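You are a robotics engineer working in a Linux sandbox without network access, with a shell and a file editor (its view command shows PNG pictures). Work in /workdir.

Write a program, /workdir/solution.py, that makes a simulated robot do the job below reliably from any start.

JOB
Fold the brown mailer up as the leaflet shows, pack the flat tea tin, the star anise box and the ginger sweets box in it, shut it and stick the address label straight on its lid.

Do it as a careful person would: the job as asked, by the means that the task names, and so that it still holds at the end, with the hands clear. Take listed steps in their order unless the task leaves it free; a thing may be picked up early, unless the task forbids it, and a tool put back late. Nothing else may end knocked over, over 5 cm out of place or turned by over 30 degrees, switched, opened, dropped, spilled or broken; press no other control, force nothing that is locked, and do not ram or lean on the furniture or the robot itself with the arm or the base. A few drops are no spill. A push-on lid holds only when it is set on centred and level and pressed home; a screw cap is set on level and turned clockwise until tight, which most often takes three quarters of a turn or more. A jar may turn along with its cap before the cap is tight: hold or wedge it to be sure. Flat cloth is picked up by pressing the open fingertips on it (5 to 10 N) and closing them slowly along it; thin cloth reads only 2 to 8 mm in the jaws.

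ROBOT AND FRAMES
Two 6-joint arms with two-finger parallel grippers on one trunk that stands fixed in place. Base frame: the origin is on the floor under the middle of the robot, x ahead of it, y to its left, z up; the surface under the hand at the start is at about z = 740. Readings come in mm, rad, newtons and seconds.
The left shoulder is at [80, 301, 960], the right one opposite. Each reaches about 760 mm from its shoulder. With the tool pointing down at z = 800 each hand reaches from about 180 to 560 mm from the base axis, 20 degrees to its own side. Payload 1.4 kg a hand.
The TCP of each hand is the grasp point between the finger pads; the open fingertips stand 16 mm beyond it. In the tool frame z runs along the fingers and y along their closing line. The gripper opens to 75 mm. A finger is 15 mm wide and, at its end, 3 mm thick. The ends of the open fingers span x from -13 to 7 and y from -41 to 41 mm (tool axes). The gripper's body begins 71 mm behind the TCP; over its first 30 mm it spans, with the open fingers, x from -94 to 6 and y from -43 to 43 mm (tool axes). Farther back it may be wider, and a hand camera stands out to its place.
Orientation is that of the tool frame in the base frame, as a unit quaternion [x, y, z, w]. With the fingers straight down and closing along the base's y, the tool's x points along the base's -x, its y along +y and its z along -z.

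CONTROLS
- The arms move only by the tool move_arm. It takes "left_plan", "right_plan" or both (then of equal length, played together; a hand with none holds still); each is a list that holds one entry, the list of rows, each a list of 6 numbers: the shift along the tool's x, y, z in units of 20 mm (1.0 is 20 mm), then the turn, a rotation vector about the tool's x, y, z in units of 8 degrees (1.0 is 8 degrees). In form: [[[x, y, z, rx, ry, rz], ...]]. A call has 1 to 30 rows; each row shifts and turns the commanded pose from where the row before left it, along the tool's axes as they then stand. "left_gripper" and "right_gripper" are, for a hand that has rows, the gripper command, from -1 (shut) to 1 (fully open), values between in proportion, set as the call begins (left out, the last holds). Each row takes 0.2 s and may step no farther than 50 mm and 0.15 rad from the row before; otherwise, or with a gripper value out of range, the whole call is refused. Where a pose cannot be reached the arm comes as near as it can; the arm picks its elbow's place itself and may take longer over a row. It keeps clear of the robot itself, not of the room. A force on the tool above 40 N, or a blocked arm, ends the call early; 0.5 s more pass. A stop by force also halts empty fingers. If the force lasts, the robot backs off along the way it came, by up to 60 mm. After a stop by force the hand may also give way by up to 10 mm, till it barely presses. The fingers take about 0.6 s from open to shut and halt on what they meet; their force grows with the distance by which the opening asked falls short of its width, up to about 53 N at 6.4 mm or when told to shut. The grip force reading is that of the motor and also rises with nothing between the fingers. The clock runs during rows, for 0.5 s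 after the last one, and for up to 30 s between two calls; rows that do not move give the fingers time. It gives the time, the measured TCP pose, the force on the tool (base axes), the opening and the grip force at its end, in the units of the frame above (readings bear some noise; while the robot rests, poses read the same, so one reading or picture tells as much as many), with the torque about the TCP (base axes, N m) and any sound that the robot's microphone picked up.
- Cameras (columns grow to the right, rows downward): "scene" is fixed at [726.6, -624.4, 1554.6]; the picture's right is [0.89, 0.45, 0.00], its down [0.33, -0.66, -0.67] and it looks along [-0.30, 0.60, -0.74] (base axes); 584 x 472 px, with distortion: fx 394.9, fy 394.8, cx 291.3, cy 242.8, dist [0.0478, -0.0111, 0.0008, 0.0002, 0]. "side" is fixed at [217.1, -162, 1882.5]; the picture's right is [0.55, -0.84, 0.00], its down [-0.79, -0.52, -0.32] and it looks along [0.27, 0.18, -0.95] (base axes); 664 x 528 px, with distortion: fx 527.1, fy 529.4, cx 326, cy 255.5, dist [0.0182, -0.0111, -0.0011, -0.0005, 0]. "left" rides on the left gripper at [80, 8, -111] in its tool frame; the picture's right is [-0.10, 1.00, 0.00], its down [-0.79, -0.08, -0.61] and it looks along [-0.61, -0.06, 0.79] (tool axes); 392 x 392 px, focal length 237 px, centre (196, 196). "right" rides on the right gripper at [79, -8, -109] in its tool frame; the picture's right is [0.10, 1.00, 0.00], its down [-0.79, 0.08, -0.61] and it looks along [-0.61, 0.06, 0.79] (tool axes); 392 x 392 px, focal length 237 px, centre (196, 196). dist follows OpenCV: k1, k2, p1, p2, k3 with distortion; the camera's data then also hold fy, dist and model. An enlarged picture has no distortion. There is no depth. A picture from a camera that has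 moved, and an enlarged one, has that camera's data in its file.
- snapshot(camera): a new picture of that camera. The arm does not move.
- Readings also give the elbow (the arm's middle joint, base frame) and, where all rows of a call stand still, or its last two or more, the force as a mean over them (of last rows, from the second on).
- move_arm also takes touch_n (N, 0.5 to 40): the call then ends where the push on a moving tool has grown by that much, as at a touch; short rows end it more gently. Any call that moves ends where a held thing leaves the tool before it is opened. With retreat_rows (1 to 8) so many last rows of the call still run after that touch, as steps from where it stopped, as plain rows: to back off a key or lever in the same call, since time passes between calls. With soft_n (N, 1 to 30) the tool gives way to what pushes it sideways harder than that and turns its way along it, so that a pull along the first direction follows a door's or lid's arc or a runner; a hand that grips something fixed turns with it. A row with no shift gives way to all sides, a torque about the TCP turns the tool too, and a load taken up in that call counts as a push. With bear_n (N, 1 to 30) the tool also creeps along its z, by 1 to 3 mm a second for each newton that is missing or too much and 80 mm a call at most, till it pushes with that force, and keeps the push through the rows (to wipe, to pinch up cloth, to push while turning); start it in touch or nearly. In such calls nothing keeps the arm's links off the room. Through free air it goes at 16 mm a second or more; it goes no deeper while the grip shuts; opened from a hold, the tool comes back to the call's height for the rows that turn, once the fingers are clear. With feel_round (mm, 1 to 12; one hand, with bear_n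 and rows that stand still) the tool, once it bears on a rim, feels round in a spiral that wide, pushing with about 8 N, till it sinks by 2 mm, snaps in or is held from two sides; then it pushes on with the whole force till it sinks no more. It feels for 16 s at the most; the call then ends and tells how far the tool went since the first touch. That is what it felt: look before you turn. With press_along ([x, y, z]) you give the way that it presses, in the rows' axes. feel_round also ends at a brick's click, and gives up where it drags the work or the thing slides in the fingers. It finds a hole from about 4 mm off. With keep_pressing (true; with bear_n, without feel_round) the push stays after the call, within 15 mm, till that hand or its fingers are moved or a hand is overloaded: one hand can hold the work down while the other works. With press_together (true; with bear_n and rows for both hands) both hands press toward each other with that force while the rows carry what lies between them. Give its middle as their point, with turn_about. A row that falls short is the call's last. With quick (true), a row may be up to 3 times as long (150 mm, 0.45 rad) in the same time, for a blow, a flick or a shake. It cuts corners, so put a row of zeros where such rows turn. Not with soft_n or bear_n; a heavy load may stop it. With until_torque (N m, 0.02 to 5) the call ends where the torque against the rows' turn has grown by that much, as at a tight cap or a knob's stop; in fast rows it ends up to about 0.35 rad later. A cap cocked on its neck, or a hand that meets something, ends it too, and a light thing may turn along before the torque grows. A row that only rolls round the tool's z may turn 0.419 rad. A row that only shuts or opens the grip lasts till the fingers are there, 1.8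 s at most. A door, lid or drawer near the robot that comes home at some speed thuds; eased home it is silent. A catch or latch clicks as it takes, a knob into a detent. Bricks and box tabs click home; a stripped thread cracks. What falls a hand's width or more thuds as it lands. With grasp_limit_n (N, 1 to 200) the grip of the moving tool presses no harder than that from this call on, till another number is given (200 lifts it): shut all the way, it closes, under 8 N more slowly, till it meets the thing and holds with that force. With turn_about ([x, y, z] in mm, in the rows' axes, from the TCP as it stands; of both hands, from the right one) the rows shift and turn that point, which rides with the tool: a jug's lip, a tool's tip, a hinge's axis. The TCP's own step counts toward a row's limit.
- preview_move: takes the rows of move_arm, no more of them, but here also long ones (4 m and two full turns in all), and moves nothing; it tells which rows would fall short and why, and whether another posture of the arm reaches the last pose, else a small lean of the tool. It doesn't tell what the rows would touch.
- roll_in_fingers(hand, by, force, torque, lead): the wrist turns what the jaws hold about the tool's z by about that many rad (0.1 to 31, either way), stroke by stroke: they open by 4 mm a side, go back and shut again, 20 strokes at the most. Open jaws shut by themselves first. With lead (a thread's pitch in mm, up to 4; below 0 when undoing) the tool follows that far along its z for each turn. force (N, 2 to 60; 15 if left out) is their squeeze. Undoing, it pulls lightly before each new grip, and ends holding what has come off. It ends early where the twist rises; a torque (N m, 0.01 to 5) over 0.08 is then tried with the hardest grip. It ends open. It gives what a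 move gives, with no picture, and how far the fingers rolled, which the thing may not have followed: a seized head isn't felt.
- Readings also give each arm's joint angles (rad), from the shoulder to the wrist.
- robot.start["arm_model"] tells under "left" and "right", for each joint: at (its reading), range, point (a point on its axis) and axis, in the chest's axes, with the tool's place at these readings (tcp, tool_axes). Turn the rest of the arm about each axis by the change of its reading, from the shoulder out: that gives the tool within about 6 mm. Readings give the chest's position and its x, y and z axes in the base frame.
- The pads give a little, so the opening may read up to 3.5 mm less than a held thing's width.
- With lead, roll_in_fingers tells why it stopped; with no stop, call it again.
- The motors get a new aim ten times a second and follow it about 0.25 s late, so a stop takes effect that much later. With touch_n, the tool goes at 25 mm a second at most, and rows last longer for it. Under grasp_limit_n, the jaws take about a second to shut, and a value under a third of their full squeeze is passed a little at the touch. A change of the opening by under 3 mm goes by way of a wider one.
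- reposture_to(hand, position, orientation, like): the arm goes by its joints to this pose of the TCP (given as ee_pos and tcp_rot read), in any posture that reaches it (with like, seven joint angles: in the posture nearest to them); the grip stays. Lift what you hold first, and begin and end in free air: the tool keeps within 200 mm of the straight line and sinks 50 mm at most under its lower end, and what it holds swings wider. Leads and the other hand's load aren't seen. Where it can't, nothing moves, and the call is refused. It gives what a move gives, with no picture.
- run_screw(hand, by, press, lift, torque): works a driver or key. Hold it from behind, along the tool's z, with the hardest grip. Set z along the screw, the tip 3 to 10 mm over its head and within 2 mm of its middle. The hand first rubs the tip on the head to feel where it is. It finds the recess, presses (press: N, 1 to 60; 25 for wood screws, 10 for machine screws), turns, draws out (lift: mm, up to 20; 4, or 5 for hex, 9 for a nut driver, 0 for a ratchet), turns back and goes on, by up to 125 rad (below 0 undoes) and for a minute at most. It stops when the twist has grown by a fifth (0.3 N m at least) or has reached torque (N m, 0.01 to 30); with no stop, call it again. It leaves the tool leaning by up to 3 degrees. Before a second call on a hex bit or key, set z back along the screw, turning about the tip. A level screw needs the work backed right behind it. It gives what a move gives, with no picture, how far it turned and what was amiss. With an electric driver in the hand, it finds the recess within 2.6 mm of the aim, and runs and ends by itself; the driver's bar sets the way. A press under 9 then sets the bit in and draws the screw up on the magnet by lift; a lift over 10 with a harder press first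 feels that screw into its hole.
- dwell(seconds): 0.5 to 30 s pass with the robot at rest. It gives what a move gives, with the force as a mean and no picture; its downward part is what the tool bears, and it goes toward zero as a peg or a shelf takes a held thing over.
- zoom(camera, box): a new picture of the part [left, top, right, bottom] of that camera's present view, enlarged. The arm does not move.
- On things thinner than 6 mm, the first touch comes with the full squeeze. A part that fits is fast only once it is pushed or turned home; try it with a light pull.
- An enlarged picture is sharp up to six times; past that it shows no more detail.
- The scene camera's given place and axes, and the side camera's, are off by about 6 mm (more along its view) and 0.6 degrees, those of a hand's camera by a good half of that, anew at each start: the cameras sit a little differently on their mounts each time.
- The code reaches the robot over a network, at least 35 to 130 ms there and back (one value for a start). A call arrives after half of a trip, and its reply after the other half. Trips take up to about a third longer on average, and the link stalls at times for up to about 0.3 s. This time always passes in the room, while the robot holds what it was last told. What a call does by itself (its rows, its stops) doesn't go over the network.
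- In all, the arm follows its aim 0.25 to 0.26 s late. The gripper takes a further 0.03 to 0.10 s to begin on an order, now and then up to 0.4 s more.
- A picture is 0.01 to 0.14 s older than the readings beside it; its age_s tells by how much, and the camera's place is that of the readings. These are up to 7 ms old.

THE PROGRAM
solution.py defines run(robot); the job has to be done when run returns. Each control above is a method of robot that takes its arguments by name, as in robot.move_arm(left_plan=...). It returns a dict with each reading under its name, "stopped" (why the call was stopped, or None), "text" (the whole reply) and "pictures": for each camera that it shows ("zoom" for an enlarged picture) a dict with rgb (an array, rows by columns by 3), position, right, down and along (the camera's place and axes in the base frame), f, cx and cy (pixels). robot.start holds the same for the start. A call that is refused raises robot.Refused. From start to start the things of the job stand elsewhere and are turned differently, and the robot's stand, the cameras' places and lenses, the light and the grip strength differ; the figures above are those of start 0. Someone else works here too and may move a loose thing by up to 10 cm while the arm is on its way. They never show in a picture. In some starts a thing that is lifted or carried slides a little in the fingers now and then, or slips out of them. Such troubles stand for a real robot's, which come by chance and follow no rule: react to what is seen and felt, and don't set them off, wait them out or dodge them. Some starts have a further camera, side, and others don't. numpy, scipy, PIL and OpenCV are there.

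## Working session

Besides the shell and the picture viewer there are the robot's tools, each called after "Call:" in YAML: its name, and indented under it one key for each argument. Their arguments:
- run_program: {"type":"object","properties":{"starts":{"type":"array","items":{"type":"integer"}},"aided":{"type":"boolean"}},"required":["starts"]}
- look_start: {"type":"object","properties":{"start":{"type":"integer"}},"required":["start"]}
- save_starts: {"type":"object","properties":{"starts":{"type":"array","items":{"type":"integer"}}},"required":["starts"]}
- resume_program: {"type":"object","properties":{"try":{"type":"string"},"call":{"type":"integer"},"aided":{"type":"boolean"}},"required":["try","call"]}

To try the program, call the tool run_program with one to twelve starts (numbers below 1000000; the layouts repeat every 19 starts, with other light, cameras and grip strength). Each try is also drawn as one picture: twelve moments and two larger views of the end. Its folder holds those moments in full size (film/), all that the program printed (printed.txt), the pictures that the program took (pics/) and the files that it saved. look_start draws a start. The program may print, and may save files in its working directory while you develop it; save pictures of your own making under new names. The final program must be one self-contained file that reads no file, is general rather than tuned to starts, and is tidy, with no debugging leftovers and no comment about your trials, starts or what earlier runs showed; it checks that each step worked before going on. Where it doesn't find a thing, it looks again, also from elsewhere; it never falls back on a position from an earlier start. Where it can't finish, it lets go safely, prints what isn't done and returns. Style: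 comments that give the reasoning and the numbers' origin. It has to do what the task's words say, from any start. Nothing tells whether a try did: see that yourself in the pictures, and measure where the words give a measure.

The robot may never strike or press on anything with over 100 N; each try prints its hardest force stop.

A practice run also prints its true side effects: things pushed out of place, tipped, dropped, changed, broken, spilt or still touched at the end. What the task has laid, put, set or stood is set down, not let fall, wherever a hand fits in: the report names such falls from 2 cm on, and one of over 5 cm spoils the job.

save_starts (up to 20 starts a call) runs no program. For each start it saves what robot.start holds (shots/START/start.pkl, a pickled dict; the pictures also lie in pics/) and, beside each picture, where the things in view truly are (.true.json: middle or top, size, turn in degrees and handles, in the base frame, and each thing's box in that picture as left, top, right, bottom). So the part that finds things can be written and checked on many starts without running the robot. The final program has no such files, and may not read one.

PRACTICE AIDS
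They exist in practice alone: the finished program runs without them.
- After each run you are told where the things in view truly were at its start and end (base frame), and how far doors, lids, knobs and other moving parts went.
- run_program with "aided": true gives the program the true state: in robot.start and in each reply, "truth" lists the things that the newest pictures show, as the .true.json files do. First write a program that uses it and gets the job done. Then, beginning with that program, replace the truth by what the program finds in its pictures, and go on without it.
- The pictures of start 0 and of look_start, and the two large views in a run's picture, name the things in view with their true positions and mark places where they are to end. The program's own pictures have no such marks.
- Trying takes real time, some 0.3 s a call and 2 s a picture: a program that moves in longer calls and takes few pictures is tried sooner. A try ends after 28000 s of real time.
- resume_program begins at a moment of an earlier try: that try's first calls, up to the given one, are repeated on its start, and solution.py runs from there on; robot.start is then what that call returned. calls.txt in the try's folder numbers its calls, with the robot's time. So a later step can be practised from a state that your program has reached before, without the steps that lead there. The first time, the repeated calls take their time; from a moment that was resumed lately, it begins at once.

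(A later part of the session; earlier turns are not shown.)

Call:
run_program:
  starts: [39,41,47,50,54,56,45,49]
  aided: true

```text
start 39: the program ran to its end; ended at 868 s after 411 calls; force stops 2, the hardest at 48 N; side effects: parcel right front ear is still touched; parcel right back ear is still touched; parcel left side is still touched; parcel left roll is still touched; parcel left inner is still touched; picture: runs/049_start39/film.png
truly, at the start (base frame, mm): brown mailer middle [340.0, 54.0, 741.0], turned -105.0 degrees; flat tea tin middle [249.0, 297.0, 748.0], turned 73.0 degrees; brown mailer inside top [344.0, 53.0, 743.0], turned -105.0 degrees; star anise box middle [394.0, 399.0, 748.0], turned 59.0 degrees; ginger sweets box middle [534.0, 285.0, 748.0], turned 117.0 degrees; address label middle [298.0, -366.0, 815.0], turned -94.0 degrees; brown mailer left inner wall middle [392.0, 251.0, 741.0], turned to 0.0 degrees (shut 90.0, open 0.0); brown mailer left wall top middle [382.0, 215.0, 741.0], turned to 0.0 degrees (shut 90.0, open 0.0); brown mailer right front ear middle [221.0, -35.0, 741.0], turned to -0.0 degrees (shut 90.0, open 0.0); brown mailer right outer wall middle [307.0, -69.0, 741.0], turned to -0.0 degrees (shut 90.0, open 0.0); brown mailer front wall middle [250.0, 78.0, 741.0], turned to 0.0 degrees (shut 90.0, open 0.0); brown mailer right wall top middle [297.0, -106.0, 741.0], turned to 0.0 degrees (shut 90.0, open 0.0); brown mailer left outer wall middle [372.0, 178.0, 741.0], turned to -0.0 degrees (shut 90.0, open 0.0); brown mailer left front ear middle [280.0, 190.0, 741.0], turned to -0.0 degrees (shut 90.0, open 0.0); brown mailer right inner wall middle [288.0, -142.0,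 741.0], turned to 0.0 degrees (shut 90.0, open 0.0); brown mailer right back ear middle [399.0, -82.0, 741.0], turned to 0.0 degrees (shut 90.0, open 0.0)
truly, at the end (base frame, mm): brown mailer middle [428.0, 102.0, 741.0], turned -81.0 degrees; flat tea tin middle [606.0, 376.0, 748.0], turned 98.0 degrees; brown mailer inside top [432.0, 103.0, 743.0], turned -81.0 degrees; star anise box middle [345.0, 437.0, 748.0], turned 117.0 degrees; ginger sweets box middle [466.0, 438.0, 748.0], turned 110.0 degrees; address label middle [298.0, -366.0, 815.0], turned -94.0 degrees; brown mailer right back ear middle [478.0, 19.0, 778.0], turned to 90.1 degrees (shut 90.0, open 0.0); brown mailer left front ear middle [378.0, 189.0, 777.0], turned to 83.8 degrees (shut 90.0, open 0.0); brown mailer left outer wall middle [411.0, 213.0, 771.0], turned to 56.7 degrees (shut 90.0, open 0.0); brown mailer left wall top middle [408.0, 230.0, 802.0], turned to 65.8 degrees (shut 90.0, open 0.0); brown mailer left inner wall middle [412.0, 204.0, 829.0], turned to 12.6 degrees (shut 90.0, open 0.0); brown mailer right outer wall middle [447.0, -24.0, 747.0], turned to 9.1 degrees (shut 90.0, open 0.0); brown mailer right front ear middle [406.0, 5.0, 777.0], turned to 82.5 degrees (shut 90.0, open 0.0); brown mailer left back ear middle [450.0, 198.0, 778.0], turned to 86.5 degrees (shut 90.0, open 0.0); brown mailer right wall top middle [453.0, -61.0, 753.0], turned to 0.8 degrees (shut 90.0, open 0.0); brown mailer back wall middle [491.0, 112.0, 776.0], turned to 82.5 degrees (shut 90.0, open 0.0)
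truly, parts that move: brown mailer left inner wall turns from 90 (shut) to 0 (open) degrees: 0 at the start, -19.5 to 34.1 on the way, 12.6 at the end; brown mailer left wall top turns from 90 (shut) to 0 (open) degrees: 0 at the start, 0 to 69.6 on the way, 65.8 at the end; brown mailer right front ear turns from 90 (shut) to 0 (open) degrees: -0 at the start, -13.6 to 142.6 on the way, 82.5 at the end; brown mailer right outer wall turns from 90 (shut) to 0 (open) degrees: -0 at the start, -0.1 to 12.4 on the way, 9.1 at the end; brown mailer front wall turns from 90 (shut) to 0 (open) degrees: 0 at the start, 0 to 142.9 on the way, 84.7 at the end; brown mailer right wall top turns from 90 (shut) to 0 (open) degrees: 0 at the start, 0 to 1.1 on the way, 0.8 at the end; brown mailer left outer wall turns from 90 (shut) to 0 (open) degrees: -0 at the start, -0 to 90.5 on the way, 56.7 at the end; brown mailer left front ear turns from 90 (shut) to 0 (open) degrees: -0 at the start, -13.6 to 142.9 on the way, 83.8 at the end
tag 231651-8606
#409 wiped: box 427,102,741 y-81 LFear=83 Lrim=68 Lwall=54 |l tip -113,-17,24 err -5,30,14 F -7,-7,30 op 43.7
TROUBLE fold_left the left liner's tabs did not click into their slots ['roll_liner']
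#411 == end t=868: box 428,102,741 y-81 back=82 front=85 LBear=86 LFear=84 Lliner=13 Lrim=66 Lwall=57 lid=2 RBear=90 RFear=82 Rwall=9
 real 1308 cpu 67

start 41: the program ran to its end; ended at 918 s after 432 calls; force stops 0; side effects: parcel right front ear is still touched; parcel right back ear is still touched; parcel left side is still touched; picture: runs/049_start41/film.png
truly, at the start (base frame, mm): brown mailer middle [358.0, -37.0, 741.0], turned -121.0 degrees; flat tea tin middle [669.0, 366.0, 748.0], turned -148.0 degrees; brown mailer inside top [361.0, -39.0, 743.0], turned -121.0 degrees; star anise box middle [335.0, 222.0, 748.0], turned -156.0 degrees; ginger sweets box middle [485.0, 285.0, 748.0], turned -82.0 degrees; address label middle [328.0, -391.0, 815.0], turned -99.0 degrees; brown mailer right outer wall middle [293.0, -147.0, 741.0], turned to -0.0 degrees (shut 90.0, open 0.0); brown mailer right wall top middle [273.0, -180.0, 741.0], turned to 0.0 degrees (shut 90.0, open 0.0); brown mailer right back ear middle [378.0, -184.0, 741.0], turned to 0.0 degrees (shut 90.0, open 0.0); brown mailer right front ear middle [219.0, -90.0, 741.0], turned to -0.0 degrees (shut 90.0, open 0.0); brown mailer right inner wall middle [255.0, -212.0, 741.0], turned to 0.0 degrees (shut 90.0, open 0.0); brown mailer back wall middle [439.0, -85.0, 741.0], turned to -0.0 degrees (shut 90.0, open 0.0); brown mailer front wall middle [278.0, 10.0, 741.0], turned to 0.0 degrees (shut 90.0, open 0.0); brown mailer right lid wing middle [463.0, -225.0, 741.0], turned to 0.0 degrees (shut 90.0, open 0.0); brown mailer lid middle [518.0, -132.0, 741.0], turned to -0.0 degrees (shut 90.0, open 0.0); brown mailer left outer wall middle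 [423.0, 73.0, 741.0], turned to -0.0 degrees (shut 90.0, open 0.0)
truly, at the end (base frame, mm): brown mailer middle [403.0, 118.0, 743.0], turned -78.0 degrees; flat tea tin middle [454.0, 466.0, 748.0], turned -68.0 degrees; brown mailer inside top [406.0, 119.0, 744.0], turned -78.0 degrees; star anise box middle [335.0, 448.0, 748.0], turned -63.0 degrees; ginger sweets box middle [532.0, 386.0, 748.0], turned -80.0 degrees; address label middle [328.0, -391.0, 815.0], turned -99.0 degrees; brown mailer right back ear middle [457.0, 38.0, 778.0], turned to 91.1 degrees (shut 90.0, open 0.0); brown mailer left inner wall middle [385.0, 202.0, 781.0], turned to 107.7 degrees (shut 90.0, open 0.0); brown mailer left outer wall middle [384.0, 209.0, 778.0], turned to 90.0 degrees (shut 90.0, open 0.0); brown mailer left front ear middle [350.0, 199.0, 779.0], turned to 89.6 degrees (shut 90.0, open 0.0); brown mailer left wall top middle [385.0, 205.0, 814.0], turned to 71.4 degrees (shut 90.0, open 0.0); brown mailer left back ear middle [421.0, 213.0, 780.0], turned to 89.6 degrees (shut 90.0, open 0.0); brown mailer right outer wall middle [428.0, -7.0, 748.0], turned to 12.1 degrees (shut 90.0, open 0.0); brown mailer right front ear middle [387.0, 22.0, 776.0], turned to 88.6 degrees (shut 90.0, open 0.0); brown mailer right wall top middle [436.0, -43.0, 756.0], turned to 0.8 degrees (shut 90.0, open 0.0); brown mailer front wall middle [343.0, 105.0, 777.0], turned to 86.2 degrees (shut 90.0, open 0.0)
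truly, parts that move: brown mailer right outer wall turns from 90 (shut) to 0 (open) degrees: -0 at the start, -0 to 12.9 on the way, 12.1 at the end; brown mailer right wall top turns from 90 (shut) to 0 (open) degrees: 0 at the start, 0 to 1.1 on the way, 0.8 at the end; brown mailer right back ear turns from 90 (shut) to 0 (open) degrees: 0 at the start, -6.8 to 145.4 on the way, 91.1 at the end; brown mailer right front ear turns from 90 (shut) to 0 (open) degrees: -0 at the start, -11.4 to 148.6 on the way, 88.6 at the end; brown mailer right inner wall turns from 90 (shut) to 0 (open) degrees: 0 at the start, 0 to 1 on the way, 0.8 at the end; brown mailer back wall turns from 90 (shut) to 0 (open) degrees: -0 at the start, -0.4 to 106.8 on the way, 82.7 at the end; brown mailer front wall turns from 90 (shut) to 0 (open) degrees: 0 at the start, 0 to 141.8 on the way, 86.2 at the end; brown mailer right lid wing turns from 90 (shut) to 0 (open) degrees: 0 at the start, 0 to 0.1 on the way, 0.1 at the end
tag 231650-1048
#430 wiped: box 402,118,741 y-78 Lliner=108 Lrim=72 |l tip -96,-12,31 err 12,35,21 F -1,-7,30 op 8.8
TROUBLE fold_left the left liner's tabs did not click into their slots ['roll_liner']
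#432 == end t=918: box 403,118,743 y-78 tilt1 back=83 front=86 LBear=90 LFear=90 Lliner=108 Lrim=71 Lwall=90 Lwing=-1 lid=4 RBear=91 RFear=89 Rwall=12
 real 1371 cpu 69

start 47: the program ran to its end; ended at 60 s after 34 calls; force stops 0; side effects: none; picture: runs/049_start47/film.png
truly, at the start (base frame, mm): brown mailer middle [420.0, -100.0, 741.0], turned -52.0 degrees; flat tea tin middle [385.0, 172.0, 748.0], turned -117.0 degrees; brown mailer inside top [423.0, -98.0, 743.0], turned -52.0 degrees; star anise box middle [449.0, 340.0, 748.0], turned 46.0 degrees; ginger sweets box middle [513.0, 212.0, 748.0], turned 125.0 degrees; address label middle [355.0, -408.0, 815.0], turned -52.0 degrees; brown mailer front wall middle [346.0, -158.0, 741.0], turned to 0.0 degrees (shut 90.0, open 0.0); brown mailer left front ear middle [275.0, -66.0, 741.0], turned to -0.0 degrees (shut 90.0, open 0.0); brown mailer left outer wall middle [341.0, 0.0, 741.0], turned to -0.0 degrees (shut 90.0, open 0.0); brown mailer right front ear middle [419.0, -249.0, 741.0], turned to -0.0 degrees (shut 90.0, open 0.0); brown mailer left wall top middle [317.0, 30.0, 741.0], turned to -0.0 degrees (shut 90.0, open 0.0); brown mailer right outer wall middle [499.0, -201.0, 741.0], turned to -0.0 degrees (shut 90.0, open 0.0); brown mailer left inner wall middle [294.0, 59.0, 741.0], turned to 0.0 degrees (shut 90.0, open 0.0); brown mailer back wall middle [493.0, -42.0, 741.0], turned to -0.0 degrees (shut 90.0, open 0.0); label feeder middle [385.0, -385.0, 777.0], turned -52.0 degrees; brown mailer left back ear middle [420.0, 48.0, 741.0], turned to 0.0 degrees (shut 90.0, open 0.0)
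truly, at the end (base frame, mm): brown mailer middle [420.0, -100.0, 741.0], turned -52.0 degrees; flat tea tin middle [385.0, 172.0, 748.0], turned -117.0 degrees; brown mailer inside top [423.0, -98.0, 743.0], turned -52.0 degrees; star anise box middle [449.0, 340.0, 748.0], turned 46.0 degrees; ginger sweets box middle [513.0, 212.0, 748.0], turned 125.0 degrees; address label middle [355.0, -408.0, 815.0], turned -52.0 degrees; label feeder middle [385.0, -385.0, 777.0], turned -52.0 degrees; brown mailer left inner wall middle [294.0, 59.0, 741.0], turned to 0.0 degrees (shut 90.0, open 0.0); brown mailer front wall middle [346.0, -158.0, 741.0], turned to 0.0 degrees (shut 90.0, open 0.0); brown mailer right front ear middle [419.0, -249.0, 741.0], turned to -0.0 degrees (shut 90.0, open 0.0); brown mailer left wall top middle [317.0, 30.0, 741.0], turned to -0.0 degrees (shut 90.0, open 0.0); brown mailer left back ear middle [420.0, 48.0, 741.0], turned to 0.0 degrees (shut 90.0, open 0.0); brown mailer left front ear middle [275.0, -66.0, 741.0], turned to -0.0 degrees (shut 90.0, open 0.0); brown mailer left outer wall middle [341.0, 0.0, 741.0], turned to -0.0 degrees (shut 90.0, open 0.0); brown mailer left lid wing middle [499.0, 99.0, 741.0], turned to 0.0 degrees (shut 90.0, open 0.0); brown mailer right outer wall middle [499.0, -201.0, 741.0], turned to -0.0 degrees (shut 90.0, open 0.0)
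truly, parts that move: brown mailer front wall turns from 90 (shut) to 0 (open) degrees: 0 at the start, 0 to 0 on the way, 0 at the end; brown mailer left front ear turns from 90 (shut) to 0 (open) degrees: -0 at the start, -0 to -0 on the way, -0 at the end; brown mailer left outer wall turns from 90 (shut) to 0 (open) degrees: -0 at the start, -0 to -0 on the way, -0 at the end; brown mailer right front ear turns from 90 (shut) to 0 (open) degrees: -0 at the start, -0 to -0 on the way, -0 at the end; brown mailer left wall top turns from 90 (shut) to 0 (open) degrees: -0 at the start, -0 to -0 on the way, -0 at the end; brown mailer right outer wall turns from 90 (shut) to 0 (open) degrees: -0 at the start, -0 to -0 on the way, -0 at the end; brown mailer left inner wall turns from 90 (shut) to 0 (open) degrees: 0 at the start, 0 to 0 on the way, 0 at the end; brown mailer back wall turns from 90 (shut) to 0 (open) degrees: -0 at the start, -0 to -0 on the way, -0 at the end
tag 231650-1553
  #33 right hand out of reach, approached as far as the arm can: row 1 (row 1: the arm would meet the robot's body; short by 6.0 mm and 0.07 rad)
TROUBLE get_bearings the right hand found no way to [ 286. -348.  986.] ['survey', 'watch', 'aim_camera', 'travel']
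#34 == end t=60: box 420,-100,741 y-52
 real 72 cpu 8

start 50: the program ran to its end; ended at 562 s after 267 calls; force stops 0; side effects: parcel is still touched; picture: runs/049_start50/film.png
truly, at the start (base frame, mm): brown mailer middle [344.0, 92.0, 741.0], turned -97.0 degrees; flat tea tin middle [301.0, 560.0, 748.0], turned -135.0 degrees; brown mailer inside top [348.0, 91.0, 743.0], turned -97.0 degrees; star anise box middle [436.0, 432.0, 748.0], turned 154.0 degrees; ginger sweets box middle [563.0, 283.0, 748.0], turned 60.0 degrees; address label middle [409.0, -266.0, 815.0], turned -65.0 degrees; brown mailer right front ear middle [239.0, -13.0, 741.0], turned to -0.0 degrees (shut 90.0, open 0.0); brown mailer right outer wall middle [329.0, -36.0, 741.0], turned to -0.0 degrees (shut 90.0, open 0.0); brown mailer right wall top middle [325.0, -73.0, 741.0], turned to 0.0 degrees (shut 90.0, open 0.0); brown mailer right inner wall middle [320.0, -110.0, 741.0], turned to 0.0 degrees (shut 90.0, open 0.0); brown mailer front wall middle [252.0, 102.0, 741.0], turned to 0.0 degrees (shut 90.0, open 0.0); brown mailer right back ear middle [422.0, -35.0, 741.0], turned to 0.0 degrees (shut 90.0, open 0.0); brown mailer back wall middle [437.0, 81.0, 741.0], turned to -0.0 degrees (shut 90.0, open 0.0); brown mailer left inner wall middle [368.0, 293.0, 741.0], turned to 0.0 degrees (shut 90.0, open 0.0); brown mailer left wall top middle [364.0, 256.0, 741.0], turned to 0.0 degrees (shut 90.0, open 0.0); brown mailer right lid wing middle [516.0, -37.0, 741.0], turned to 0.0 degrees (shut 90.0, open 0.0)
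truly, at the end (base frame, mm): brown mailer middle [429.0, 126.0, 741.0], turned -80.0 degrees; flat tea tin middle [301.0, 560.0, 748.0], turned -135.0 degrees; brown mailer inside top [433.0, 127.0, 743.0], turned -80.0 degrees; star anise box middle [352.0, 461.0, 748.0], turned 119.0 degrees; ginger sweets box middle [570.0, 401.0, 748.0], turned 101.0 degrees; address label middle [409.0, -266.0, 815.0], turned -65.0 degrees; brown mailer right outer wall middle [451.0, 0.0, 741.0], turned to 0.0 degrees (shut 90.0, open 0.0); brown mailer front wall middle [337.0, 110.0, 741.0], turned to 0.0 degrees (shut 90.0, open 0.0); brown mailer back wall middle [521.0, 142.0, 741.0], turned to 0.0 degrees (shut 90.0, open 0.0); brown mailer right front ear middle [358.0, -4.0, 742.0], turned to 0.0 degrees (shut 90.0, open 0.0); brown mailer right back ear middle [540.0, 27.0, 742.0], turned to 0.1 degrees (shut 90.0, open 0.0); brown mailer right wall top middle [457.0, -37.0, 742.0], turned to 0.3 degrees (shut 90.0, open 0.0); brown mailer left outer wall middle [407.0, 252.0, 741.0], turned to 0.0 degrees (shut 90.0, open 0.0); brown mailer right inner wall middle [463.0, -74.0, 742.0], turned to -0.0 degrees (shut 90.0, open 0.0); brown mailer left front ear middle [318.0, 225.0, 742.0], turned to 0.0 degrees (shut 90.0, open 0.0); brown mailer left back ear middle [500.0, 257.0, 742.0], turned to 0.1 degrees (shut 90.0, open 0.0)
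truly, parts that move: brown mailer right front ear turns from 90 (shut) to 0 (open) degrees: -0 at the start, -0 to -0 on the way, 0 at the end; brown mailer right outer wall turns from 90 (shut) to 0 (open) degrees: -0 at the start, -0 to -0 on the way, 0 at the end; brown mailer right wall top turns from 90 (shut) to 0 (open) degrees: 0 at the start, 0 to 0.4 on the way, 0.3 at the end; brown mailer right inner wall turns from 90 (shut) to 0 (open) degrees: 0 at the start, 0 to 0 on the way, -0 at the end; brown mailer front wall turns from 90 (shut) to 0 (open) degrees: 0 at the start, 0 to 0.1 on the way, 0 at the end; brown mailer right back ear turns from 90 (shut) to 0 (open) degrees: 0 at the start, -0.1 to 0.1 on the way, 0.1 at the end; brown mailer back wall turns from 90 (shut) to 0 (open) degrees: -0 at the start, -0 to -0 on the way, 0 at the end; brown mailer left inner wall turns from 90 (shut) to 0 (open) degrees: 0 at the start, 0 to 0 on the way, 0 at the end
tag 231650-1446
    l fold the front cost max 161.0 at 0, mean 23.3
TROUBLE raise_walls the left hand has no room to fold the front ['push_front', 'crease', 'sweep', 'stroke', 'checked']
#267 == end t=562: box 429,126,741 y-80 Lwing=8
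 real 821 cpu 38

start 54: the program ran to its end; ended at 907 s after 414 calls; force stops 0; side effects: parcel right front ear is still touched; parcel right back ear is still touched; parcel left side is still touched; parcel left roll is still touched; parcel left inner is still touched; picture: runs/049_start54/film.png
truly, at the start (base frame, mm): brown mailer middle [362.0, -35.0, 741.0], turned -116.0 degrees; flat tea tin middle [620.0, 282.0, 748.0], turned 18.0 degrees; brown mailer inside top [366.0, -36.0, 743.0], turned -116.0 degrees; star anise box middle [306.0, 282.0, 748.0], turned 158.0 degrees; ginger sweets box middle [665.0, 58.0, 748.0], turned -6.0 degrees; address label middle [294.0, -424.0, 815.0], turned -66.0 degrees; brown mailer left front ear middle [330.0, 110.0, 741.0], turned to -0.0 degrees (shut 90.0, open 0.0); brown mailer right outer wall middle [306.0, -150.0, 741.0], turned to -0.0 degrees (shut 90.0, open 0.0); brown mailer right wall top middle [290.0, -184.0, 741.0], turned to 0.0 degrees (shut 90.0, open 0.0); brown mailer right front ear middle [229.0, -99.0, 741.0], turned to -0.0 degrees (shut 90.0, open 0.0); brown mailer right back ear middle [395.0, -179.0, 741.0], turned to 0.0 degrees (shut 90.0, open 0.0); brown mailer left outer wall middle [418.0, 81.0, 741.0], turned to -0.0 degrees (shut 90.0, open 0.0); brown mailer front wall middle [278.0, 6.0, 741.0], turned to 0.0 degrees (shut 90.0, open 0.0); brown mailer right inner wall middle [274.0, -218.0, 741.0], turned to 0.0 degrees (shut 90.0, open 0.0); brown mailer left wall top middle [434.0, 115.0, 741.0], turned to 0.0 degrees (shut 90.0, open 0.0); brown mailer back wall middle [446.0, -75.0, 741.0], turned to -0.0 degrees (shut 90.0, open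 0.0)
truly, at the end (base frame, mm): brown mailer middle [424.0, 108.0, 741.0], turned -81.0 degrees; flat tea tin middle [536.0, 381.0, 748.0], turned 99.0 degrees; brown mailer inside top [428.0, 109.0, 743.0], turned -81.0 degrees; star anise box middle [343.0, 442.0, 748.0], turned 117.0 degrees; ginger sweets box middle [463.0, 463.0, 748.0], turned -68.0 degrees; address label middle [294.0, -424.0, 815.0], turned -66.0 degrees; brown mailer right back ear middle [473.0, 25.0, 777.0], turned to 90.0 degrees (shut 90.0, open 0.0); brown mailer left front ear middle [374.0, 194.0, 777.0], turned to 84.6 degrees (shut 90.0, open 0.0); brown mailer left outer wall middle [406.0, 217.0, 772.0], turned to 60.8 degrees (shut 90.0, open 0.0); brown mailer left wall top middle [404.0, 232.0, 805.0], turned to 56.5 degrees (shut 90.0, open 0.0); brown mailer left inner wall middle [408.0, 208.0, 833.0], turned to 14.9 degrees (shut 90.0, open 0.0); brown mailer right outer wall middle [444.0, -18.0, 747.0], turned to 8.5 degrees (shut 90.0, open 0.0); brown mailer right front ear middle [403.0, 10.0, 777.0], turned to 81.9 degrees (shut 90.0, open 0.0); brown mailer left back ear middle [444.0, 205.0, 777.0], turned to 84.8 degrees (shut 90.0, open 0.0); brown mailer right wall top middle [450.0, -55.0, 752.0], turned to 0.8 degrees (shut 90.0, open 0.0); brown mailer back wall middle [485.0, 118.0, 776.0], turned to 84.9 degrees (shut 90.0, open 0.0)
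truly, parts that move: brown mailer left front ear turns from 90 (shut) to 0 (open) degrees: -0 at the start, -12 to 144.7 on the way, 84.6 at the end; brown mailer right outer wall turns from 90 (shut) to 0 (open) degrees: -0 at the start, -0 to 12.5 on the way, 8.5 at the end; brown mailer right wall top turns from 90 (shut) to 0 (open) degrees: 0 at the start, 0 to 1.1 on the way, 0.8 at the end; brown mailer right front ear turns from 90 (shut) to 0 (open) degrees: -0 at the start, -12 to 141.4 on the way, 81.9 at the end; brown mailer right back ear turns from 90 (shut) to 0 (open) degrees: 0 at the start, -6.8 to 144.6 on the way, 90 at the end; brown mailer left outer wall turns from 90 (shut) to 0 (open) degrees: -0 at the start, -0.1 to 90.4 on the way, 60.8 at the end; brown mailer front wall turns from 90 (shut) to 0 (open) degrees: 0 at the start, 0 to 142.1 on the way, 84.8 at the end; brown mailer right inner wall turns from 90 (shut) to 0 (open) degrees: 0 at the start, 0 to 1.1 on the way, 0.9 at the end
tag 231650-5071
#412 wiped: box 423,109,741 y-81 LBear=84 LFear=84 Lliner=14 Lrim=59 Lwall=57 RBear=90 RFear=82 |l tip -110,-17,30 err -3,29,20 F -4,-2,24 op 40.8
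TROUBLE fold_left the left liner's tabs did not click into their slots ['roll_liner']
#414 == end t=907: box 424,108,741 y-81 back=85 front=85 LBear=85 LFear=85 Lliner=15 Lrim=56 Lwall=61 lid=2 RBear=90 RFear=82 Rwall=8
 real 1403 cpu 69

start 56: the program ran to its end; ended at 940 s after 448 calls; force stops 1, the hardest at 40 N; side effects: parcel right back ear is still touched; parcel left side is still touched; parcel left inner is still touched; parcel right front ear is still touched; picture: runs/049_start56/film.png
truly, at the start (base frame, mm): brown mailer middle [496.0, 230.0, 741.0], turned 164.0 degrees; flat tea tin middle [309.0, 488.0, 748.0], turned -35.0 degrees; brown mailer inside top [495.0, 226.0, 743.0], turned 164.0 degrees; star anise box middle [415.0, 584.0, 748.0], turned 31.0 degrees; ginger sweets box middle [548.0, 422.0, 748.0], turned -14.0 degrees; address label middle [504.0, -234.0, 815.0], turned -108.0 degrees; brown mailer right lid wing middle [340.0, 82.0, 741.0], turned to 0.0 degrees (shut 90.0, open 0.0); brown mailer right front ear middle [410.0, 351.0, 741.0], turned to -0.0 degrees (shut 90.0, open 0.0); brown mailer right inner wall middle [301.0, 287.0, 741.0], turned to 0.0 degrees (shut 90.0, open 0.0); brown mailer right wall top middle [337.0, 276.0, 741.0], turned to 0.0 degrees (shut 90.0, open 0.0); brown mailer tuck flap middle [419.0, -33.0, 741.0], turned to -0.0 degrees (shut 90.0, open 0.0); brown mailer right outer wall middle [373.0, 266.0, 741.0], turned to -0.0 degrees (shut 90.0, open 0.0); brown mailer lid middle [444.0, 52.0, 741.0], turned to -0.0 degrees (shut 90.0, open 0.0); brown mailer right back ear middle [358.0, 174.0, 741.0], turned to 0.0 degrees (shut 90.0, open 0.0);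 brown mailer back wall middle [470.0, 140.0, 741.0], turned to -0.0 degrees (shut 90.0, open 0.0); brown mailer front wall middle [522.0, 319.0, 741.0], turned to 0.0 degrees (shut 90.0, open 0.0)
truly, at the end (base frame, mm): brown mailer middle [419.0, 119.0, 742.0], turned -84.0 degrees; flat tea tin middle [309.0, 488.0, 748.0], turned -35.0 degrees; brown mailer inside top [423.0, 120.0, 743.0], turned -84.0 degrees; star anise box middle [415.0, 584.0, 748.0], turned 31.0 degrees; ginger sweets box middle [298.0, 607.0, 748.0], turned -39.0 degrees; address label middle [504.0, -234.0, 815.0], turned -108.0 degrees; brown mailer left front ear middle [375.0, 205.0, 776.0], turned to 89.4 degrees (shut 90.0, open 0.0); brown mailer right back ear middle [461.0, 32.0, 775.0], turned to 87.2 degrees (shut 90.0, open 0.0); brown mailer left inner wall middle [411.0, 197.0, 783.0], turned to 111.6 degrees (shut 90.0, open 0.0); brown mailer left outer wall middle [409.0, 213.0, 776.0], turned to 89.2 degrees (shut 90.0, open 0.0); brown mailer left wall top middle [410.0, 210.0, 813.0], turned to 50.9 degrees (shut 90.0, open 0.0); brown mailer right outer wall middle [432.0, -8.0, 748.0], turned to 10.4 degrees (shut 90.0, open 0.0); brown mailer right front ear middle [393.0, 25.0, 776.0], turned to 86.3 degrees (shut 90.0, open 0.0); brown mailer left back ear middle [443.0, 212.0, 775.0], turned to 89.5 degrees (shut 90.0, open 0.0); brown mailer right wall top middle [435.0, -45.0, 755.0], turned to 0.8 degrees (shut 90.0, open 0.0); brown mailer front wall middle [358.0, 113.0, 776.0], turned to 86.1 degrees (shut 90.0, open 0.0)
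truly, parts that move: brown mailer right lid wing turns from 90 (shut) to 0 (open) degrees: 0 at the start, -0.1 to 0.2 on the way, 0.1 at the end; brown mailer right front ear turns from 90 (shut) to 0 (open) degrees: -0 at the start, -16.8 to 148.4 on the way, 86.3 at the end; brown mailer right inner wall turns from 90 (shut) to 0 (open) degrees: 0 at the start, 0 to 1 on the way, 0.8 at the end; brown mailer right wall top turns from 90 (shut) to 0 (open) degrees: 0 at the start, -0.2 to 1 on the way, 0.8 at the end; brown mailer tuck flap turns from 90 (shut) to 0 (open) degrees: -0 at the start, -0 to 0.4 on the way, 0.3 at the end; brown mailer right outer wall turns from 90 (shut) to 0 (open) degrees: -0 at the start, -0 to 12.6 on the way, 10.4 at the end; brown mailer lid turns from 90 (shut) to 0 (open) degrees: -0 at the start, -0.1 to 14.1 on the way, 1 at the end; brown mailer right back ear turns from 90 (shut) to 0 (open) degrees: 0 at the start, -6.6 to 141.7 on the way, 87.2 at the end
tag 231650-3252
#446 wiped: box 419,119,742 y-84 Lliner=119 Lrim=60 RFear=86 |l tip -95,-13,39 err 0,0,-0 F -3,-6,17 op 8.4
TROUBLE fold_left the left liner's tabs did not click into their slots ['roll_liner']
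#448 == end t=940: box 419,119,742 y-84 back=86 front=86 LBear=90 LFear=89 Lliner=112 Lrim=51 Lwall=89 lid=1 RBear=87 RFear=86 Rwall=10
 real 1474 cpu 70

start 45: the program ran to its end; ended at 931 s after 448 calls; force stops 0; side effects: parcel right side is still touched; parcel right inner is still touched; parcel left side is still touched; parcel left inner is still touched; picture: runs/049_start45/film.png
truly, at the start (base frame, mm): brown mailer middle [458.0, 29.0, 741.0], turned -120.0 degrees; flat tea tin middle [430.0, 321.0, 748.0], turned -175.0 degrees; brown mailer inside top [461.0, 27.0, 743.0], turned -120.0 degrees; star anise box middle [531.0, 455.0, 748.0], turned 111.0 degrees; ginger sweets box middle [657.0, 446.0, 748.0], turned -27.0 degrees; address label middle [507.0, -356.0, 815.0], turned -69.0 degrees; label feeder middle [542.0, -343.0, 777.0], turned -69.0 degrees; brown mailer left front ear middle [437.0, 176.0, 741.0], turned to -0.0 degrees (shut 90.0, open 0.0); brown mailer right inner wall middle [356.0, -146.0, 741.0], turned to 0.0 degrees (shut 90.0, open 0.0); brown mailer front wall middle [377.0, 76.0, 741.0], turned to 0.0 degrees (shut 90.0, open 0.0); brown mailer right wall top middle [375.0, -114.0, 741.0], turned to 0.0 degrees (shut 90.0, open 0.0); brown mailer left outer wall middle [522.0, 140.0, 741.0], turned to -0.0 degrees (shut 90.0, open 0.0); brown mailer left wall top middle [541.0, 173.0, 741.0], turned to 0.0 degrees (shut 90.0, open 0.0); brown mailer left inner wall middle [560.0, 205.0, 741.0], turned to 0.0 degrees (shut 90.0, open 0.0); brown mailer right outer wall middle [394.0, -81.0, 741.0], turned to -0.0 degrees (shut 90.0, open 0.0); brown mailer right back ear middle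 [479.0, -118.0, 741.0], turned to 0.0 degrees (shut 90.0, open 0.0)
truly, at the end (base frame, mm): brown mailer middle [421.0, 97.0, 742.0], turned -81.0 degrees; flat tea tin middle [343.0, 431.0, 748.0], turned -64.0 degrees; brown mailer inside top [425.0, 98.0, 743.0], turned -81.0 degrees; star anise box middle [531.0, 455.0, 748.0], turned 111.0 degrees; ginger sweets box middle [657.0, 446.0, 748.0], turned -27.0 degrees; address label middle [507.0, -356.0, 815.0], turned -69.0 degrees; brown mailer left inner wall middle [407.0, 183.0, 778.0], turned to 102.8 degrees (shut 90.0, open 0.0); brown mailer left outer wall middle [406.0, 189.0, 776.0], turned to 89.8 degrees (shut 90.0, open 0.0); brown mailer right inner wall middle [433.0, 22.0, 782.0], turned to 93.2 degrees (shut 90.0, open 0.0); brown mailer right outer wall middle [436.0, 5.0, 776.0], turned to 89.0 degrees (shut 90.0, open 0.0); brown mailer right wall top middle [436.0, 7.0, 812.0], turned to 66.9 degrees (shut 90.0, open 0.0); brown mailer left front ear middle [371.0, 180.0, 777.0], turned to 89.5 degrees (shut 90.0, open 0.0); brown mailer left wall top middle [407.0, 186.0, 811.0], turned to 77.5 degrees (shut 90.0, open 0.0); brown mailer right front ear middle [400.0, 2.0, 777.0], turned to 89.4 degrees (shut 90.0, open 0.0); brown mailer left back ear middle [442.0, 192.0, 777.0], turned to 89.5 degrees (shut 90.0, open 0.0); brown mailer right back ear middle [471.0, 14.0, 777.0], turned to 89.4 degrees (shut 90.0, open 0.0)
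truly, parts that move: brown mailer left front ear turns from 90 (shut) to 0 (open) degrees: -0 at the start, -9.6 to 143.3 on the way, 89.5 at the end; brown mailer right inner wall turns from 90 (shut) to 0 (open) degrees: 0 at the start, -0.1 to 111.5 on the way, 93.2 at the end; brown mailer front wall turns from 90 (shut) to 0 (open) degrees: 0 at the start, 0 to 141 on the way, 84.6 at the end; brown mailer right wall top turns from 90 (shut) to 0 (open) degrees: 0 at the start, 0 to 89.5 on the way, 66.9 at the end; brown mailer left outer wall turns from 90 (shut) to 0 (open) degrees: -0 at the start, -0 to 90.4 on the way, 89.8 at the end; brown mailer left wall top turns from 90 (shut) to 0 (open) degrees: 0 at the start, 0 to 86 on the way, 77.5 at the end; brown mailer left inner wall turns from 90 (shut) to 0 (open) degrees: 0 at the start, -0.1 to 111 on the way, 102.8 at the end; brown mailer right outer wall turns from 90 (shut) to 0 (open) degrees: -0 at the start, -0.1 to 90.4 on the way, 89 at the end
tag 231651-2754
#446 wiped: box 421,98,742 y-81 |r tip 95,-13,32 err -10,23,20 F -1,-2,28 op 8.5
TROUBLE fold_right the right liner's tabs did not click into their slots ['roll_liner']
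#448 == end t=931: box 421,97,742 y-81 back=83 front=85 LBear=90 LFear=90 Lliner=103 Lrim=78 Lwall=90 Lwing=-1 lid=3 RBear=89 RFear=89 Rliner=93 Rrim=67 Rwall=89
 real 1436 cpu 67

start 49: the program ran to its end; ended at 319 s after 125 calls; force stops 0; side effects: none; picture: runs/049_start49/film.png
truly, at the start (base frame, mm): brown mailer middle [459.0, 90.0, 742.0], turned -118.0 degrees; flat tea tin middle [569.0, 395.0, 748.0], turned 111.0 degrees; brown mailer inside top [462.0, 89.0, 743.0], turned -118.0 degrees; star anise box middle [414.0, 466.0, 748.0], turned 112.0 degrees; ginger sweets box middle [760.0, 323.0, 748.0], turned -29.0 degrees; address label middle [452.0, -264.0, 815.0], turned -110.0 degrees; brown mailer right front ear middle [322.0, 32.0, 741.0], turned to 0.0 degrees (shut 90.0, open 0.0); brown mailer right inner wall middle [362.0, -88.0, 742.0], turned to 0.0 degrees (shut 90.0, open 0.0); brown mailer right wall top middle [380.0, -55.0, 742.0], turned to -0.0 degrees (shut 90.0, open 0.0); brown mailer left front ear middle [433.0, 237.0, 742.0], turned to 0.0 degrees (shut 90.0, open 0.0); brown mailer right outer wall middle [398.0, -22.0, 742.0], turned to 0.0 degrees (shut 90.0, open 0.0); brown mailer front wall middle [377.0, 135.0, 742.0], turned to 0.0 degrees (shut 90.0, open 0.0); brown mailer left outer wall middle [520.0, 203.0, 742.0], turned to -0.0 degrees (shut 90.0, open 0.0); brown mailer left wall top middle [538.0, 236.0, 742.0], turned to 0.0 degrees (shut 90.0, open 0.0); brown mailer left inner wall middle [555.0, 269.0, 741.0], turned to 0.0 degrees (shut 90.0, open 0.0); brown mailer right back ear middle [484.0, -56.0, 742.0], turned to 0.0 degrees (shut 90.0, open 0.0)
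truly, at the end (base frame, mm): brown mailer middle [459.0, 90.0, 742.0], turned -118.0 degrees; flat tea tin middle [569.0, 395.0, 748.0], turned 111.0 degrees; brown mailer inside top [462.0, 89.0, 743.0], turned -118.0 degrees; star anise box middle [414.0, 466.0, 748.0], turned 112.0 degrees; ginger sweets box middle [760.0, 323.0, 748.0], turned -29.0 degrees; address label middle [452.0, -264.0, 815.0], turned -110.0 degrees; brown mailer right inner wall middle [362.0, -88.0, 742.0], turned to 0.0 degrees (shut 90.0, open 0.0); brown mailer right wall top middle [380.0, -55.0, 742.0], turned to -0.0 degrees (shut 90.0, open 0.0); brown mailer right front ear middle [322.0, 32.0, 741.0], turned to 0.0 degrees (shut 90.0, open 0.0); brown mailer right outer wall middle [398.0, -22.0, 742.0], turned to 0.0 degrees (shut 90.0, open 0.0); brown mailer left front ear middle [433.0, 237.0, 742.0], turned to 0.0 degrees (shut 90.0, open 0.0); brown mailer right back ear middle [484.0, -56.0, 742.0], turned to 0.0 degrees (shut 90.0, open 0.0); brown mailer front wall middle [377.0, 135.0, 742.0], turned to 0.0 degrees (shut 90.0, open 0.0); brown mailer left wall top middle [538.0, 236.0, 742.0], turned to 0.0 degrees (shut 90.0, open 0.0); brown mailer left inner wall middle [555.0, 269.0, 741.0], turned to 0.0 degrees (shut 90.0, open 0.0); brown mailer left outer wall middle [520.0, 203.0, 742.0], turned to -0.0 degrees (shut 90.0, open 0.0)
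truly, parts that move: brown mailer right front ear turns from 90 (shut) to 0 (open) degrees: 0 at the start, 0 to 0 on the way, 0 at the end; brown mailer right inner wall turns from 90 (shut) to 0 (open) degrees: 0 at the start, 0 to 0 on the way, 0 at the end; brown mailer right wall top turns from 90 (shut) to 0 (open) degrees: -0 at the start, -0 to -0 on the way, -0 at the end; brown mailer left front ear turns from 90 (shut) to 0 (open) degrees: 0 at the start, 0 to 0 on the way, 0 at the end; brown mailer right outer wall turns from 90 (shut) to 0 (open) degrees: 0 at the start, 0 to 0 on the way, 0 at the end; brown mailer front wall turns from 90 (shut) to 0 (open) degrees: 0 at the start, 0 to 0 on the way, 0 at the end; brown mailer left outer wall turns from 90 (shut) to 0 (open) degrees: -0 at the start, -0 to -0 on the way, -0 at the end; brown mailer left wall top turns from 90 (shut) to 0 (open) degrees: 0 at the start, 0 to 0 on the way, 0 at the end
tag 231650-2630
    found ginger err 5,3,3 sh 65
TROUBLE lay_out the ginger sweets box could not be picked up ['clear_table', 'transfer', 'take']
#125 == end t=319: box 459,90,742 y-118
 real 327 cpu 21
```

```bash
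cd /workdir; for s in 39 41 56 45; do echo "=== $s"; sed -n '/== turn_ears_in/,$p' runs/049_start$s/log.txt | sed 's/box [0-9,]* y[-0-9]*//' | cut -c1-150 | awk -v s=$s '(s==45 && NR>10) || (s!=45 && NR>2 && NR<27)'; done
```

```text
=== 39
#325 look: LBear=86 LFear=85 Lliner=1 Lrim=1 Lwall=39
#328 roll: LBear=91 LFear=90 Lliner=12 Lrim=14 Lwall=90 |l tip -85,4,105 err -4,4,-2 F -2,0,-4 op 29.8
#329 roll: LBear=93 Lliner=13 Lrim=32 |l tip -74,4,99 err -2,4,0 F -3,-2,-0 op 29.8
#330 roll: LBear=97 Lrim=50 |l tip -66,4,90 err -0,4,0 F -4,-4,3 op 30.1
#331 roll:  LBear=100 Lliner=18 Lrim=61 |l tip -62,4,81 err 1,5,1 F -3,-3,4 op 30.1
#332 roll: Lliner=32 Lrim=58 |l tip -61,4,76 err 2,5,3 F -3,-3,8 op 30.1
#333 swept: Lliner=33 |l tip -62,4,74 err 3,8,8 F -0,-2,19 op 30.1
#334 swept: |l tip -63,4,73 err 5,12,11 F -0,-4,24 op 30.1
#340 look: LBear=86 LFear=86 Lliner=15 Lrim=30 Lwall=50
#343 swept:  tilt2 back=91 front=92 LFear=88 Lwing=-8 lid=8 Rwall=9 |l tip -62,35,195 err 0,3,-1 F -2,7,-1
#349 look:  back=80 front=90 LFear=86 Lwing=-0 lid=3
#360 look:  back=83 front=85 LFear=84 RBear=91
#363 roll:  LBear=92 LFear=92 Lliner=-18 Lrim=52 Lwall=90 RBear=88 RFear=81 |l tip -61,20,84 err 19,27,29 F -5,-11,28 op 60.5
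#364 roll:  LBear=87 LFear=86 Lliner=8 Lrim=45 Lwall=65 |l tip -87,26,68 err 0,33,22 F -5,0,12 op 60.5
#365 roll: LFear=87 Lrim=43 Lwall=72 |l tip -94,-5,45 err 0,1,1 F 0,0,-1 op 60.1
#366 roll:  LBear=89 LFear=89 Lliner=1 Lrim=38 Lwall=87 |l tip -78,-11,46 err -2,1,1 F -2,1,3 op 43.1
#367 roll: LBear=90 LFear=90 Lliner=-15 Lrim=48 Lwall=90 |l tip -78,-9,45 err 3,3,8 F 1,-5,31 op 40.0
  #368 stopped in row 1 (left hand): the force on the tool passed its limit at 47 N
#369 roll:  Lliner=-20 Lrim=50 RFear=82 |l tip -78,-6,49 err -0,1,0 F -2,-6,20 op 38.4
  #370 stopped in row 2 (left hand): the force on the tool passed its limit at 48 N
#374 roll:  LBear=86 LFear=86 Lliner=-0 Lrim=60 Lwall=70 |l tip -98,-6,41 err -7,0,-3 F -0,2,3 op 43.4
#377 wiped: LFear=84 Lliner=14 Lrim=68 Lwall=53 |l tip -112,-9,28 err -15,13,4 F -6,2,12 op 45.9
#382 roll: LFear=86 Lliner=9 Lrim=56 Lwall=66 RBear=89 |l tip -100,-8,39 err -9,-2,-5 F -4,-3,7 op 44.6
#385 wiped:  LFear=83 Lliner=13 Lrim=69 Lwall=53 |l tip -112,-12,27 err -12,18,8 F -9,-2,17 op 45.3
=== 41
#346 look: LBear=83 LFear=86 Lliner=1 Lrim=1 Lwall=39
#349 roll:  LBear=91 LFear=90 Lliner=12 Lrim=14 Lwall=90 |l tip -87,1,104 err -6,1,-3 F -3,-1,-2 op 29.8
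#350 roll: LBear=93 Lliner=13 Lrim=32 |l tip -75,1,98 err -3,1,-0 F -2,0,1 op 30.0
#351 roll: LBear=96 Lrim=48 |l tip -68,0,90 err -2,1,1 F -4,-4,2 op 30.0
#352 roll: back=70 LBear=100 Lliner=16 Lrim=62 |l tip -64,1,82 err -0,1,2 F -2,-4,4 op 30.0
#353 roll: Lliner=32 Lrim=58 |l tip -63,1,76 err 0,1,4 F -2,-4,7 op 30.0
#354 swept: |l tip -64,0,74 err 1,4,8 F -1,-2,20 op 30.0
#355 swept: Lliner=33 |l tip -65,-1,73 err 2,8,10 F 1,-0,25 op 30.0
#361 look:  LBear=83 LFear=87 Lliner=15 Lrim=31 Lwall=50
#364 swept:  tilt3 back=92 front=92 LFear=88 Lwing=-8 lid=8 |l tip -65,31,195 err -3,1,-1 F 1,-5,-0
#370 look:  back=80 front=90 LFear=86 Lwing=-1 lid=4
#381 look:  back=83 front=85 RBear=91
#384 roll: LBear=90 LFear=90 Lliner=28 Lrim=69 Lwall=90 |l tip -79,-2,61 err 2,5,6 F -1,0,3 op 59.7
#385 roll: Lliner=35 Lrim=81 |l tip -82,-3,52 err 5,4,6 F 1,-1,3 op 59.7
#386 roll: Lliner=49 Lrim=84 |l tip -88,-3,48 err 6,3,4 F -1,-2,4 op 59.7
#387 roll: Lliner=48 Lrim=82 |l tip -74,-11,48 err 2,1,3 F 1,1,1 op 42.8
#388 roll: Lliner=60 Lrim=84 |l tip -79,-10,41 err 2,2,3 F -2,-1,1 op 34.6
#389 roll: Lliner=74 |l tip -85,-10,36 err 1,2,4 F 1,-0,6 op 24.8
  #392 stopped in row 1 (left hand): the held thing left the tool; the commanded pose is now the measured one
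#394 roll:  Lliner=111 Lrim=69 |l tip -90,-7,43 err 0,-1,-1 F 2,1,-2 op 8.6
#397 wiped: Lliner=106 Lrim=70 |l tip -90,-6,34 err 7,16,10 F 2,-1,9 op 11.8
  #401 stopped in row 1 (left hand): the held thing left the tool; the commanded pose is now the measured one
#403 roll:  tilt1 Lliner=111 Lrim=69 |l tip -91,-7,43 err -0,-1,-1 F 6,4,-8 op 8.8
#406 wiped:  Lliner=109 Lrim=71 |l tip -92,-8,33 err 8,21,14 F -1,-8,21 op 9.1
=== 56
#363 look: LBear=85 LFear=85 Lliner=1 Lrim=1 Lwall=39
#366 roll: LBear=91 LFear=90 Lliner=12 Lrim=14 Lwall=90 |l tip -85,3,109 err -4,2,1 F -2,1,-3 op 30.0
#367 roll: LBear=93 Lliner=14 Lrim=29 |l tip -73,3,102 err -2,3,4 F -2,-2,-0 op 30.0
#368 roll: LBear=96 Lrim=46 |l tip -65,3,94 err 0,3,4 F -3,-5,2 op 30.0
#369 roll: LBear=100 Lrim=60 |l tip -61,3,86 err 2,3,6 F -2,-1,2 op 30.0
#370 roll: Lliner=29 Lrim=59 |l tip -60,3,78 err 4,3,6 F -2,-3,2 op 30.0
#371 swept: Lliner=34 |l tip -60,3,75 err 5,6,9 F 2,2,15 op 30.0
#372 swept: Lliner=37 Lrim=57 |l tip -61,3,74 err 6,11,11 F 0,-2,17 op 30.0
#378 look: LBear=85 LFear=86 Lliner=16 Lrim=30 Lwall=50
#381 swept:  tilt3 back=91 front=92 LFear=88 Lwing=-7 lid=8 Rwall=10 |l tip -62,34,199 err 0,3,2 F -1,7,0
#387 look:  back=80 front=90 LFear=86 Lwall=49 Lwing=1 lid=1
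#398 look:  back=78 front=87 LFear=85 RBear=91
#401 roll: LBear=92 LFear=89 Lliner=32 Lrim=59 Lwall=89 |l tip -77,3,65 err 4,9,9 F -1,0,2 op 60.5
#402 roll: Lliner=48 Lrim=64 |l tip -81,3,56 err 6,9,8 F 0,-0,2 op 60.5
#403 roll: LBear=89 Lliner=63 Lwall=88 |l tip -85,3,52 err 8,8,7 F 1,1,2 op 60.5
#404 roll: LBear=90 Lliner=65 Lrim=63 RFear=89 |l tip -74,-7,51 err 2,5,5 F 1,6,-1 op 43.7
#405 roll: LBear=93 Lliner=82 Lrim=58 Lwall=90 |l tip -79,-5,45 err 1,6,7 F 0,-1,5 op 33.8
#406 roll: Lliner=98 Lrim=54 |l tip -83,-4,41 err 2,7,9 F 0,-2,12 op 25.7
#410 roll:  tilt2 back=80 LBear=90 Lliner=124 Lrim=51 RFear=91 |l tip -89,-5,47 err 2,1,3 F -1,-2,-2 op 10.1
#413 wiped:  back=81 Lliner=120 Lrim=60 RFear=89 |l tip -92,-4,39 err 5,17,13 F 0,-1,13 op 8.9
#418 roll:  tilt2 back=83 Lliner=122 Lrim=57 RFear=90 |l tip -92,-6,46 err -1,-0,2 F 3,1,-4 op 8.4
#421 wiped:  Lliner=119 Lrim=61 RBear=90 RFear=88 |l tip -95,-9,37 err 5,19,15 F -3,-6,25 op 8.6
#426 roll:  tilt1 back=86 Lliner=122 Lrim=57 |l tip -92,-8,44 err -2,-2,0 F 2,1,-5 op 8.4
#429 wiped:  Lliner=119 Lrim=61 |l tip -95,-12,34 err 7,23,16 F 0,-6,26 op 8.6
=== 45
#317 look: LBear=86 LFear=86 Lliner=15 Lrim=31 Lwall=50
#320 swept:  tilt2 back=91 front=92 LFear=88 Lwing=-8 lid=8 Rwall=10 |l tip -65,35,196 err -3,3,1 F -3,7,-2
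#326 look:  back=81 front=90 LFear=86 Lwing=-1 lid=4
#337 look:  back=83 front=84 LFear=85 RBear=91
#340 roll:  LBear=90 LFear=90 Lliner=28 Lrim=67 Lwall=90 |l tip -78,2,63 err 3,9,8 F -1,-0,4 op 60.6
#341 roll: Lliner=32 Lrim=83 |l tip -81,-1,53 err 6,6,7 F -0,1,2 op 60.6
#342 roll: Lliner=44 Lrim=86 |l tip -86,0,49 err 8,6,5 F -1,-2,2 op 60.6
#343 roll: Lrim=84 |l tip -75,-6,49 err 2,6,4 F 1,0,-1 op 42.8
#344 roll: Lliner=57 Lrim=86 |l tip -78,-6,43 err 2,6,5 F -2,-2,1 op 34.4
#345 roll: Lliner=73 |l tip -84,-6,37 err 1,7,5 F 2,1,2 op 24.8
#349 roll:  tilt1 Lliner=110 Lrim=70 |l tip -91,-7,43 err -1,-0,-1 F 3,1,-6 op 9.0
#352 wiped:  Lliner=103 Lrim=71 |l tip -90,-6,35 err 7,16,11 F -2,-2,13 op 12.4
#357 roll:  tilt1 Lliner=111 Lrim=69 |l tip -92,-7,43 err -2,-1,-1 F 3,3,-4 op 8.7
#360 wiped:  Lliner=102 Lrim=78 |l tip -93,-8,32 err 7,22,13 F -1,-3,11 op 9.4
#365 roll:  tilt1 Lliner=104 Lrim=77 |l tip -93,-5,44 err -2,1,0 F 4,1,-1 op 8.8
  #368 heard: click, click
#368 wiped:  Lliner=100 Lrim=80 |l tip -95,-8,34 err 9,30,20 F -2,-10,29 op 9.0
#373 look: Lrim=79
#374 == fold_left t=822:
#383 look:  Lliner=101 RBear=84 RFear=74
#386 swept:  RFear=89 Rliner=6 Rrim=7 Rwall=87 |r tip 89,-12,130 err 0,-1,-2 F 1,6,-2
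#392 look:  RFear=85 Rliner=1 Rrim=1
#395 roll:  RFear=90 Rliner=11 Rrim=13 Rwall=90 |r tip 97,-9,97 err 3,1,-2 F 3,-3,1 op 60.3
#396 roll:  RBear=90 Rliner=14 Rrim=38 |r tip 81,-9,86 err -1,3,2 F 4,-5,1 op 60.4
#397 roll: Rrim=58 |r tip 75,-9,75 err -4,4,5 F 2,-5,2 op 60.4
#398 roll: Rliner=12 Rrim=82 Rwall=89 |r tip 75,-9,61 err -6,6,5 F 0,-0,4 op 60.4
#399 roll:  RBear=89 Rliner=27 Rrim=89 Rwall=88 |r tip 81,-9,51 err -7,5,4 F -2,2,2 op 60.4
#400 roll: Rliner=43 |r tip 86,-8,48 err -8,5,3 F 4,-5,3 op 60.4
#401 roll:  |r tip 74,-10,47 err -2,0,1 F 3,-3,2 op 42.8
#402 roll:  RBear=93 Rliner=55 Rwall=90 |r tip 78,-8,41 err -2,2,3 F -1,1,4 op 32.9
#403 roll: RBear=91 Rliner=68 |r tip 82,-8,35 err -3,3,3 F -1,1,3 op 24.9
#407 roll:  tilt1 RBear=90 Rliner=110 Rrim=70 |r tip 90,-7,41 err -0,-1,-3 F 3,-5,-1 op 9.0
#410 wiped:  Rliner=106 |r tip 89,-7,31 err -7,11,7 F -4,3,7 op 12.0
  #414 stopped in row 1 (right hand): the held thing left the tool; the commanded pose is now the measured one
#416 roll:  tilt1 Rliner=111 |r tip 91,-6,43 err 0,-0,-1 F -3,4,-3 op 8.7
#419 wiped:  |r tip 92,-9,37 err -7,15,17 F 2,-2,23 op 8.5
  #423 stopped in row 1 (right hand): the held thing left the tool; the commanded pose is now the measured one
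#425 roll:  tilt1 Lliner=102 Lrim=78 |r tip 92,-8,42 err 1,-2,-2 F -1,-1,-3 op 8.8
#428 wiped:  |r tip 93,-10,36 err -9,19,21 F 2,-5,26 op 8.5
  #432 stopped in row 1 (right hand): the held thing left the tool; the commanded pose is now the measured one
#434 roll:  Rrim=69 |r tip 91,-6,42 err 1,0,-2 F -0,-1,-2 op 8.7
#437 wiped:  Rrim=70 |r tip 95,-12,32 err -10,24,20 F 1,-5,26 op 8.5
  #441 stopped in row 1 (right hand): the held thing left the tool; the commanded pose is now the measured one
#443 roll:  Rrim=69 |r tip 92,-9,42 err 1,-3,-2 F -2,4,-3 op 8.8
#446 wiped:  |r tip 95,-13,32 err -10,23,20 F -1,-2,28 op 8.5
TROUBLE fold_right the right liner's tabs did not click into their slots ['roll_liner']
#448 == end t=931:  back=83 front=85 LBear=90 LFear=90 Lliner=103 Lrim=78 Lwall=90 Lwing=-1 lid=3 RBear=89 RFear=89 Rliner=93 Rrim=67 Rwall=89
```

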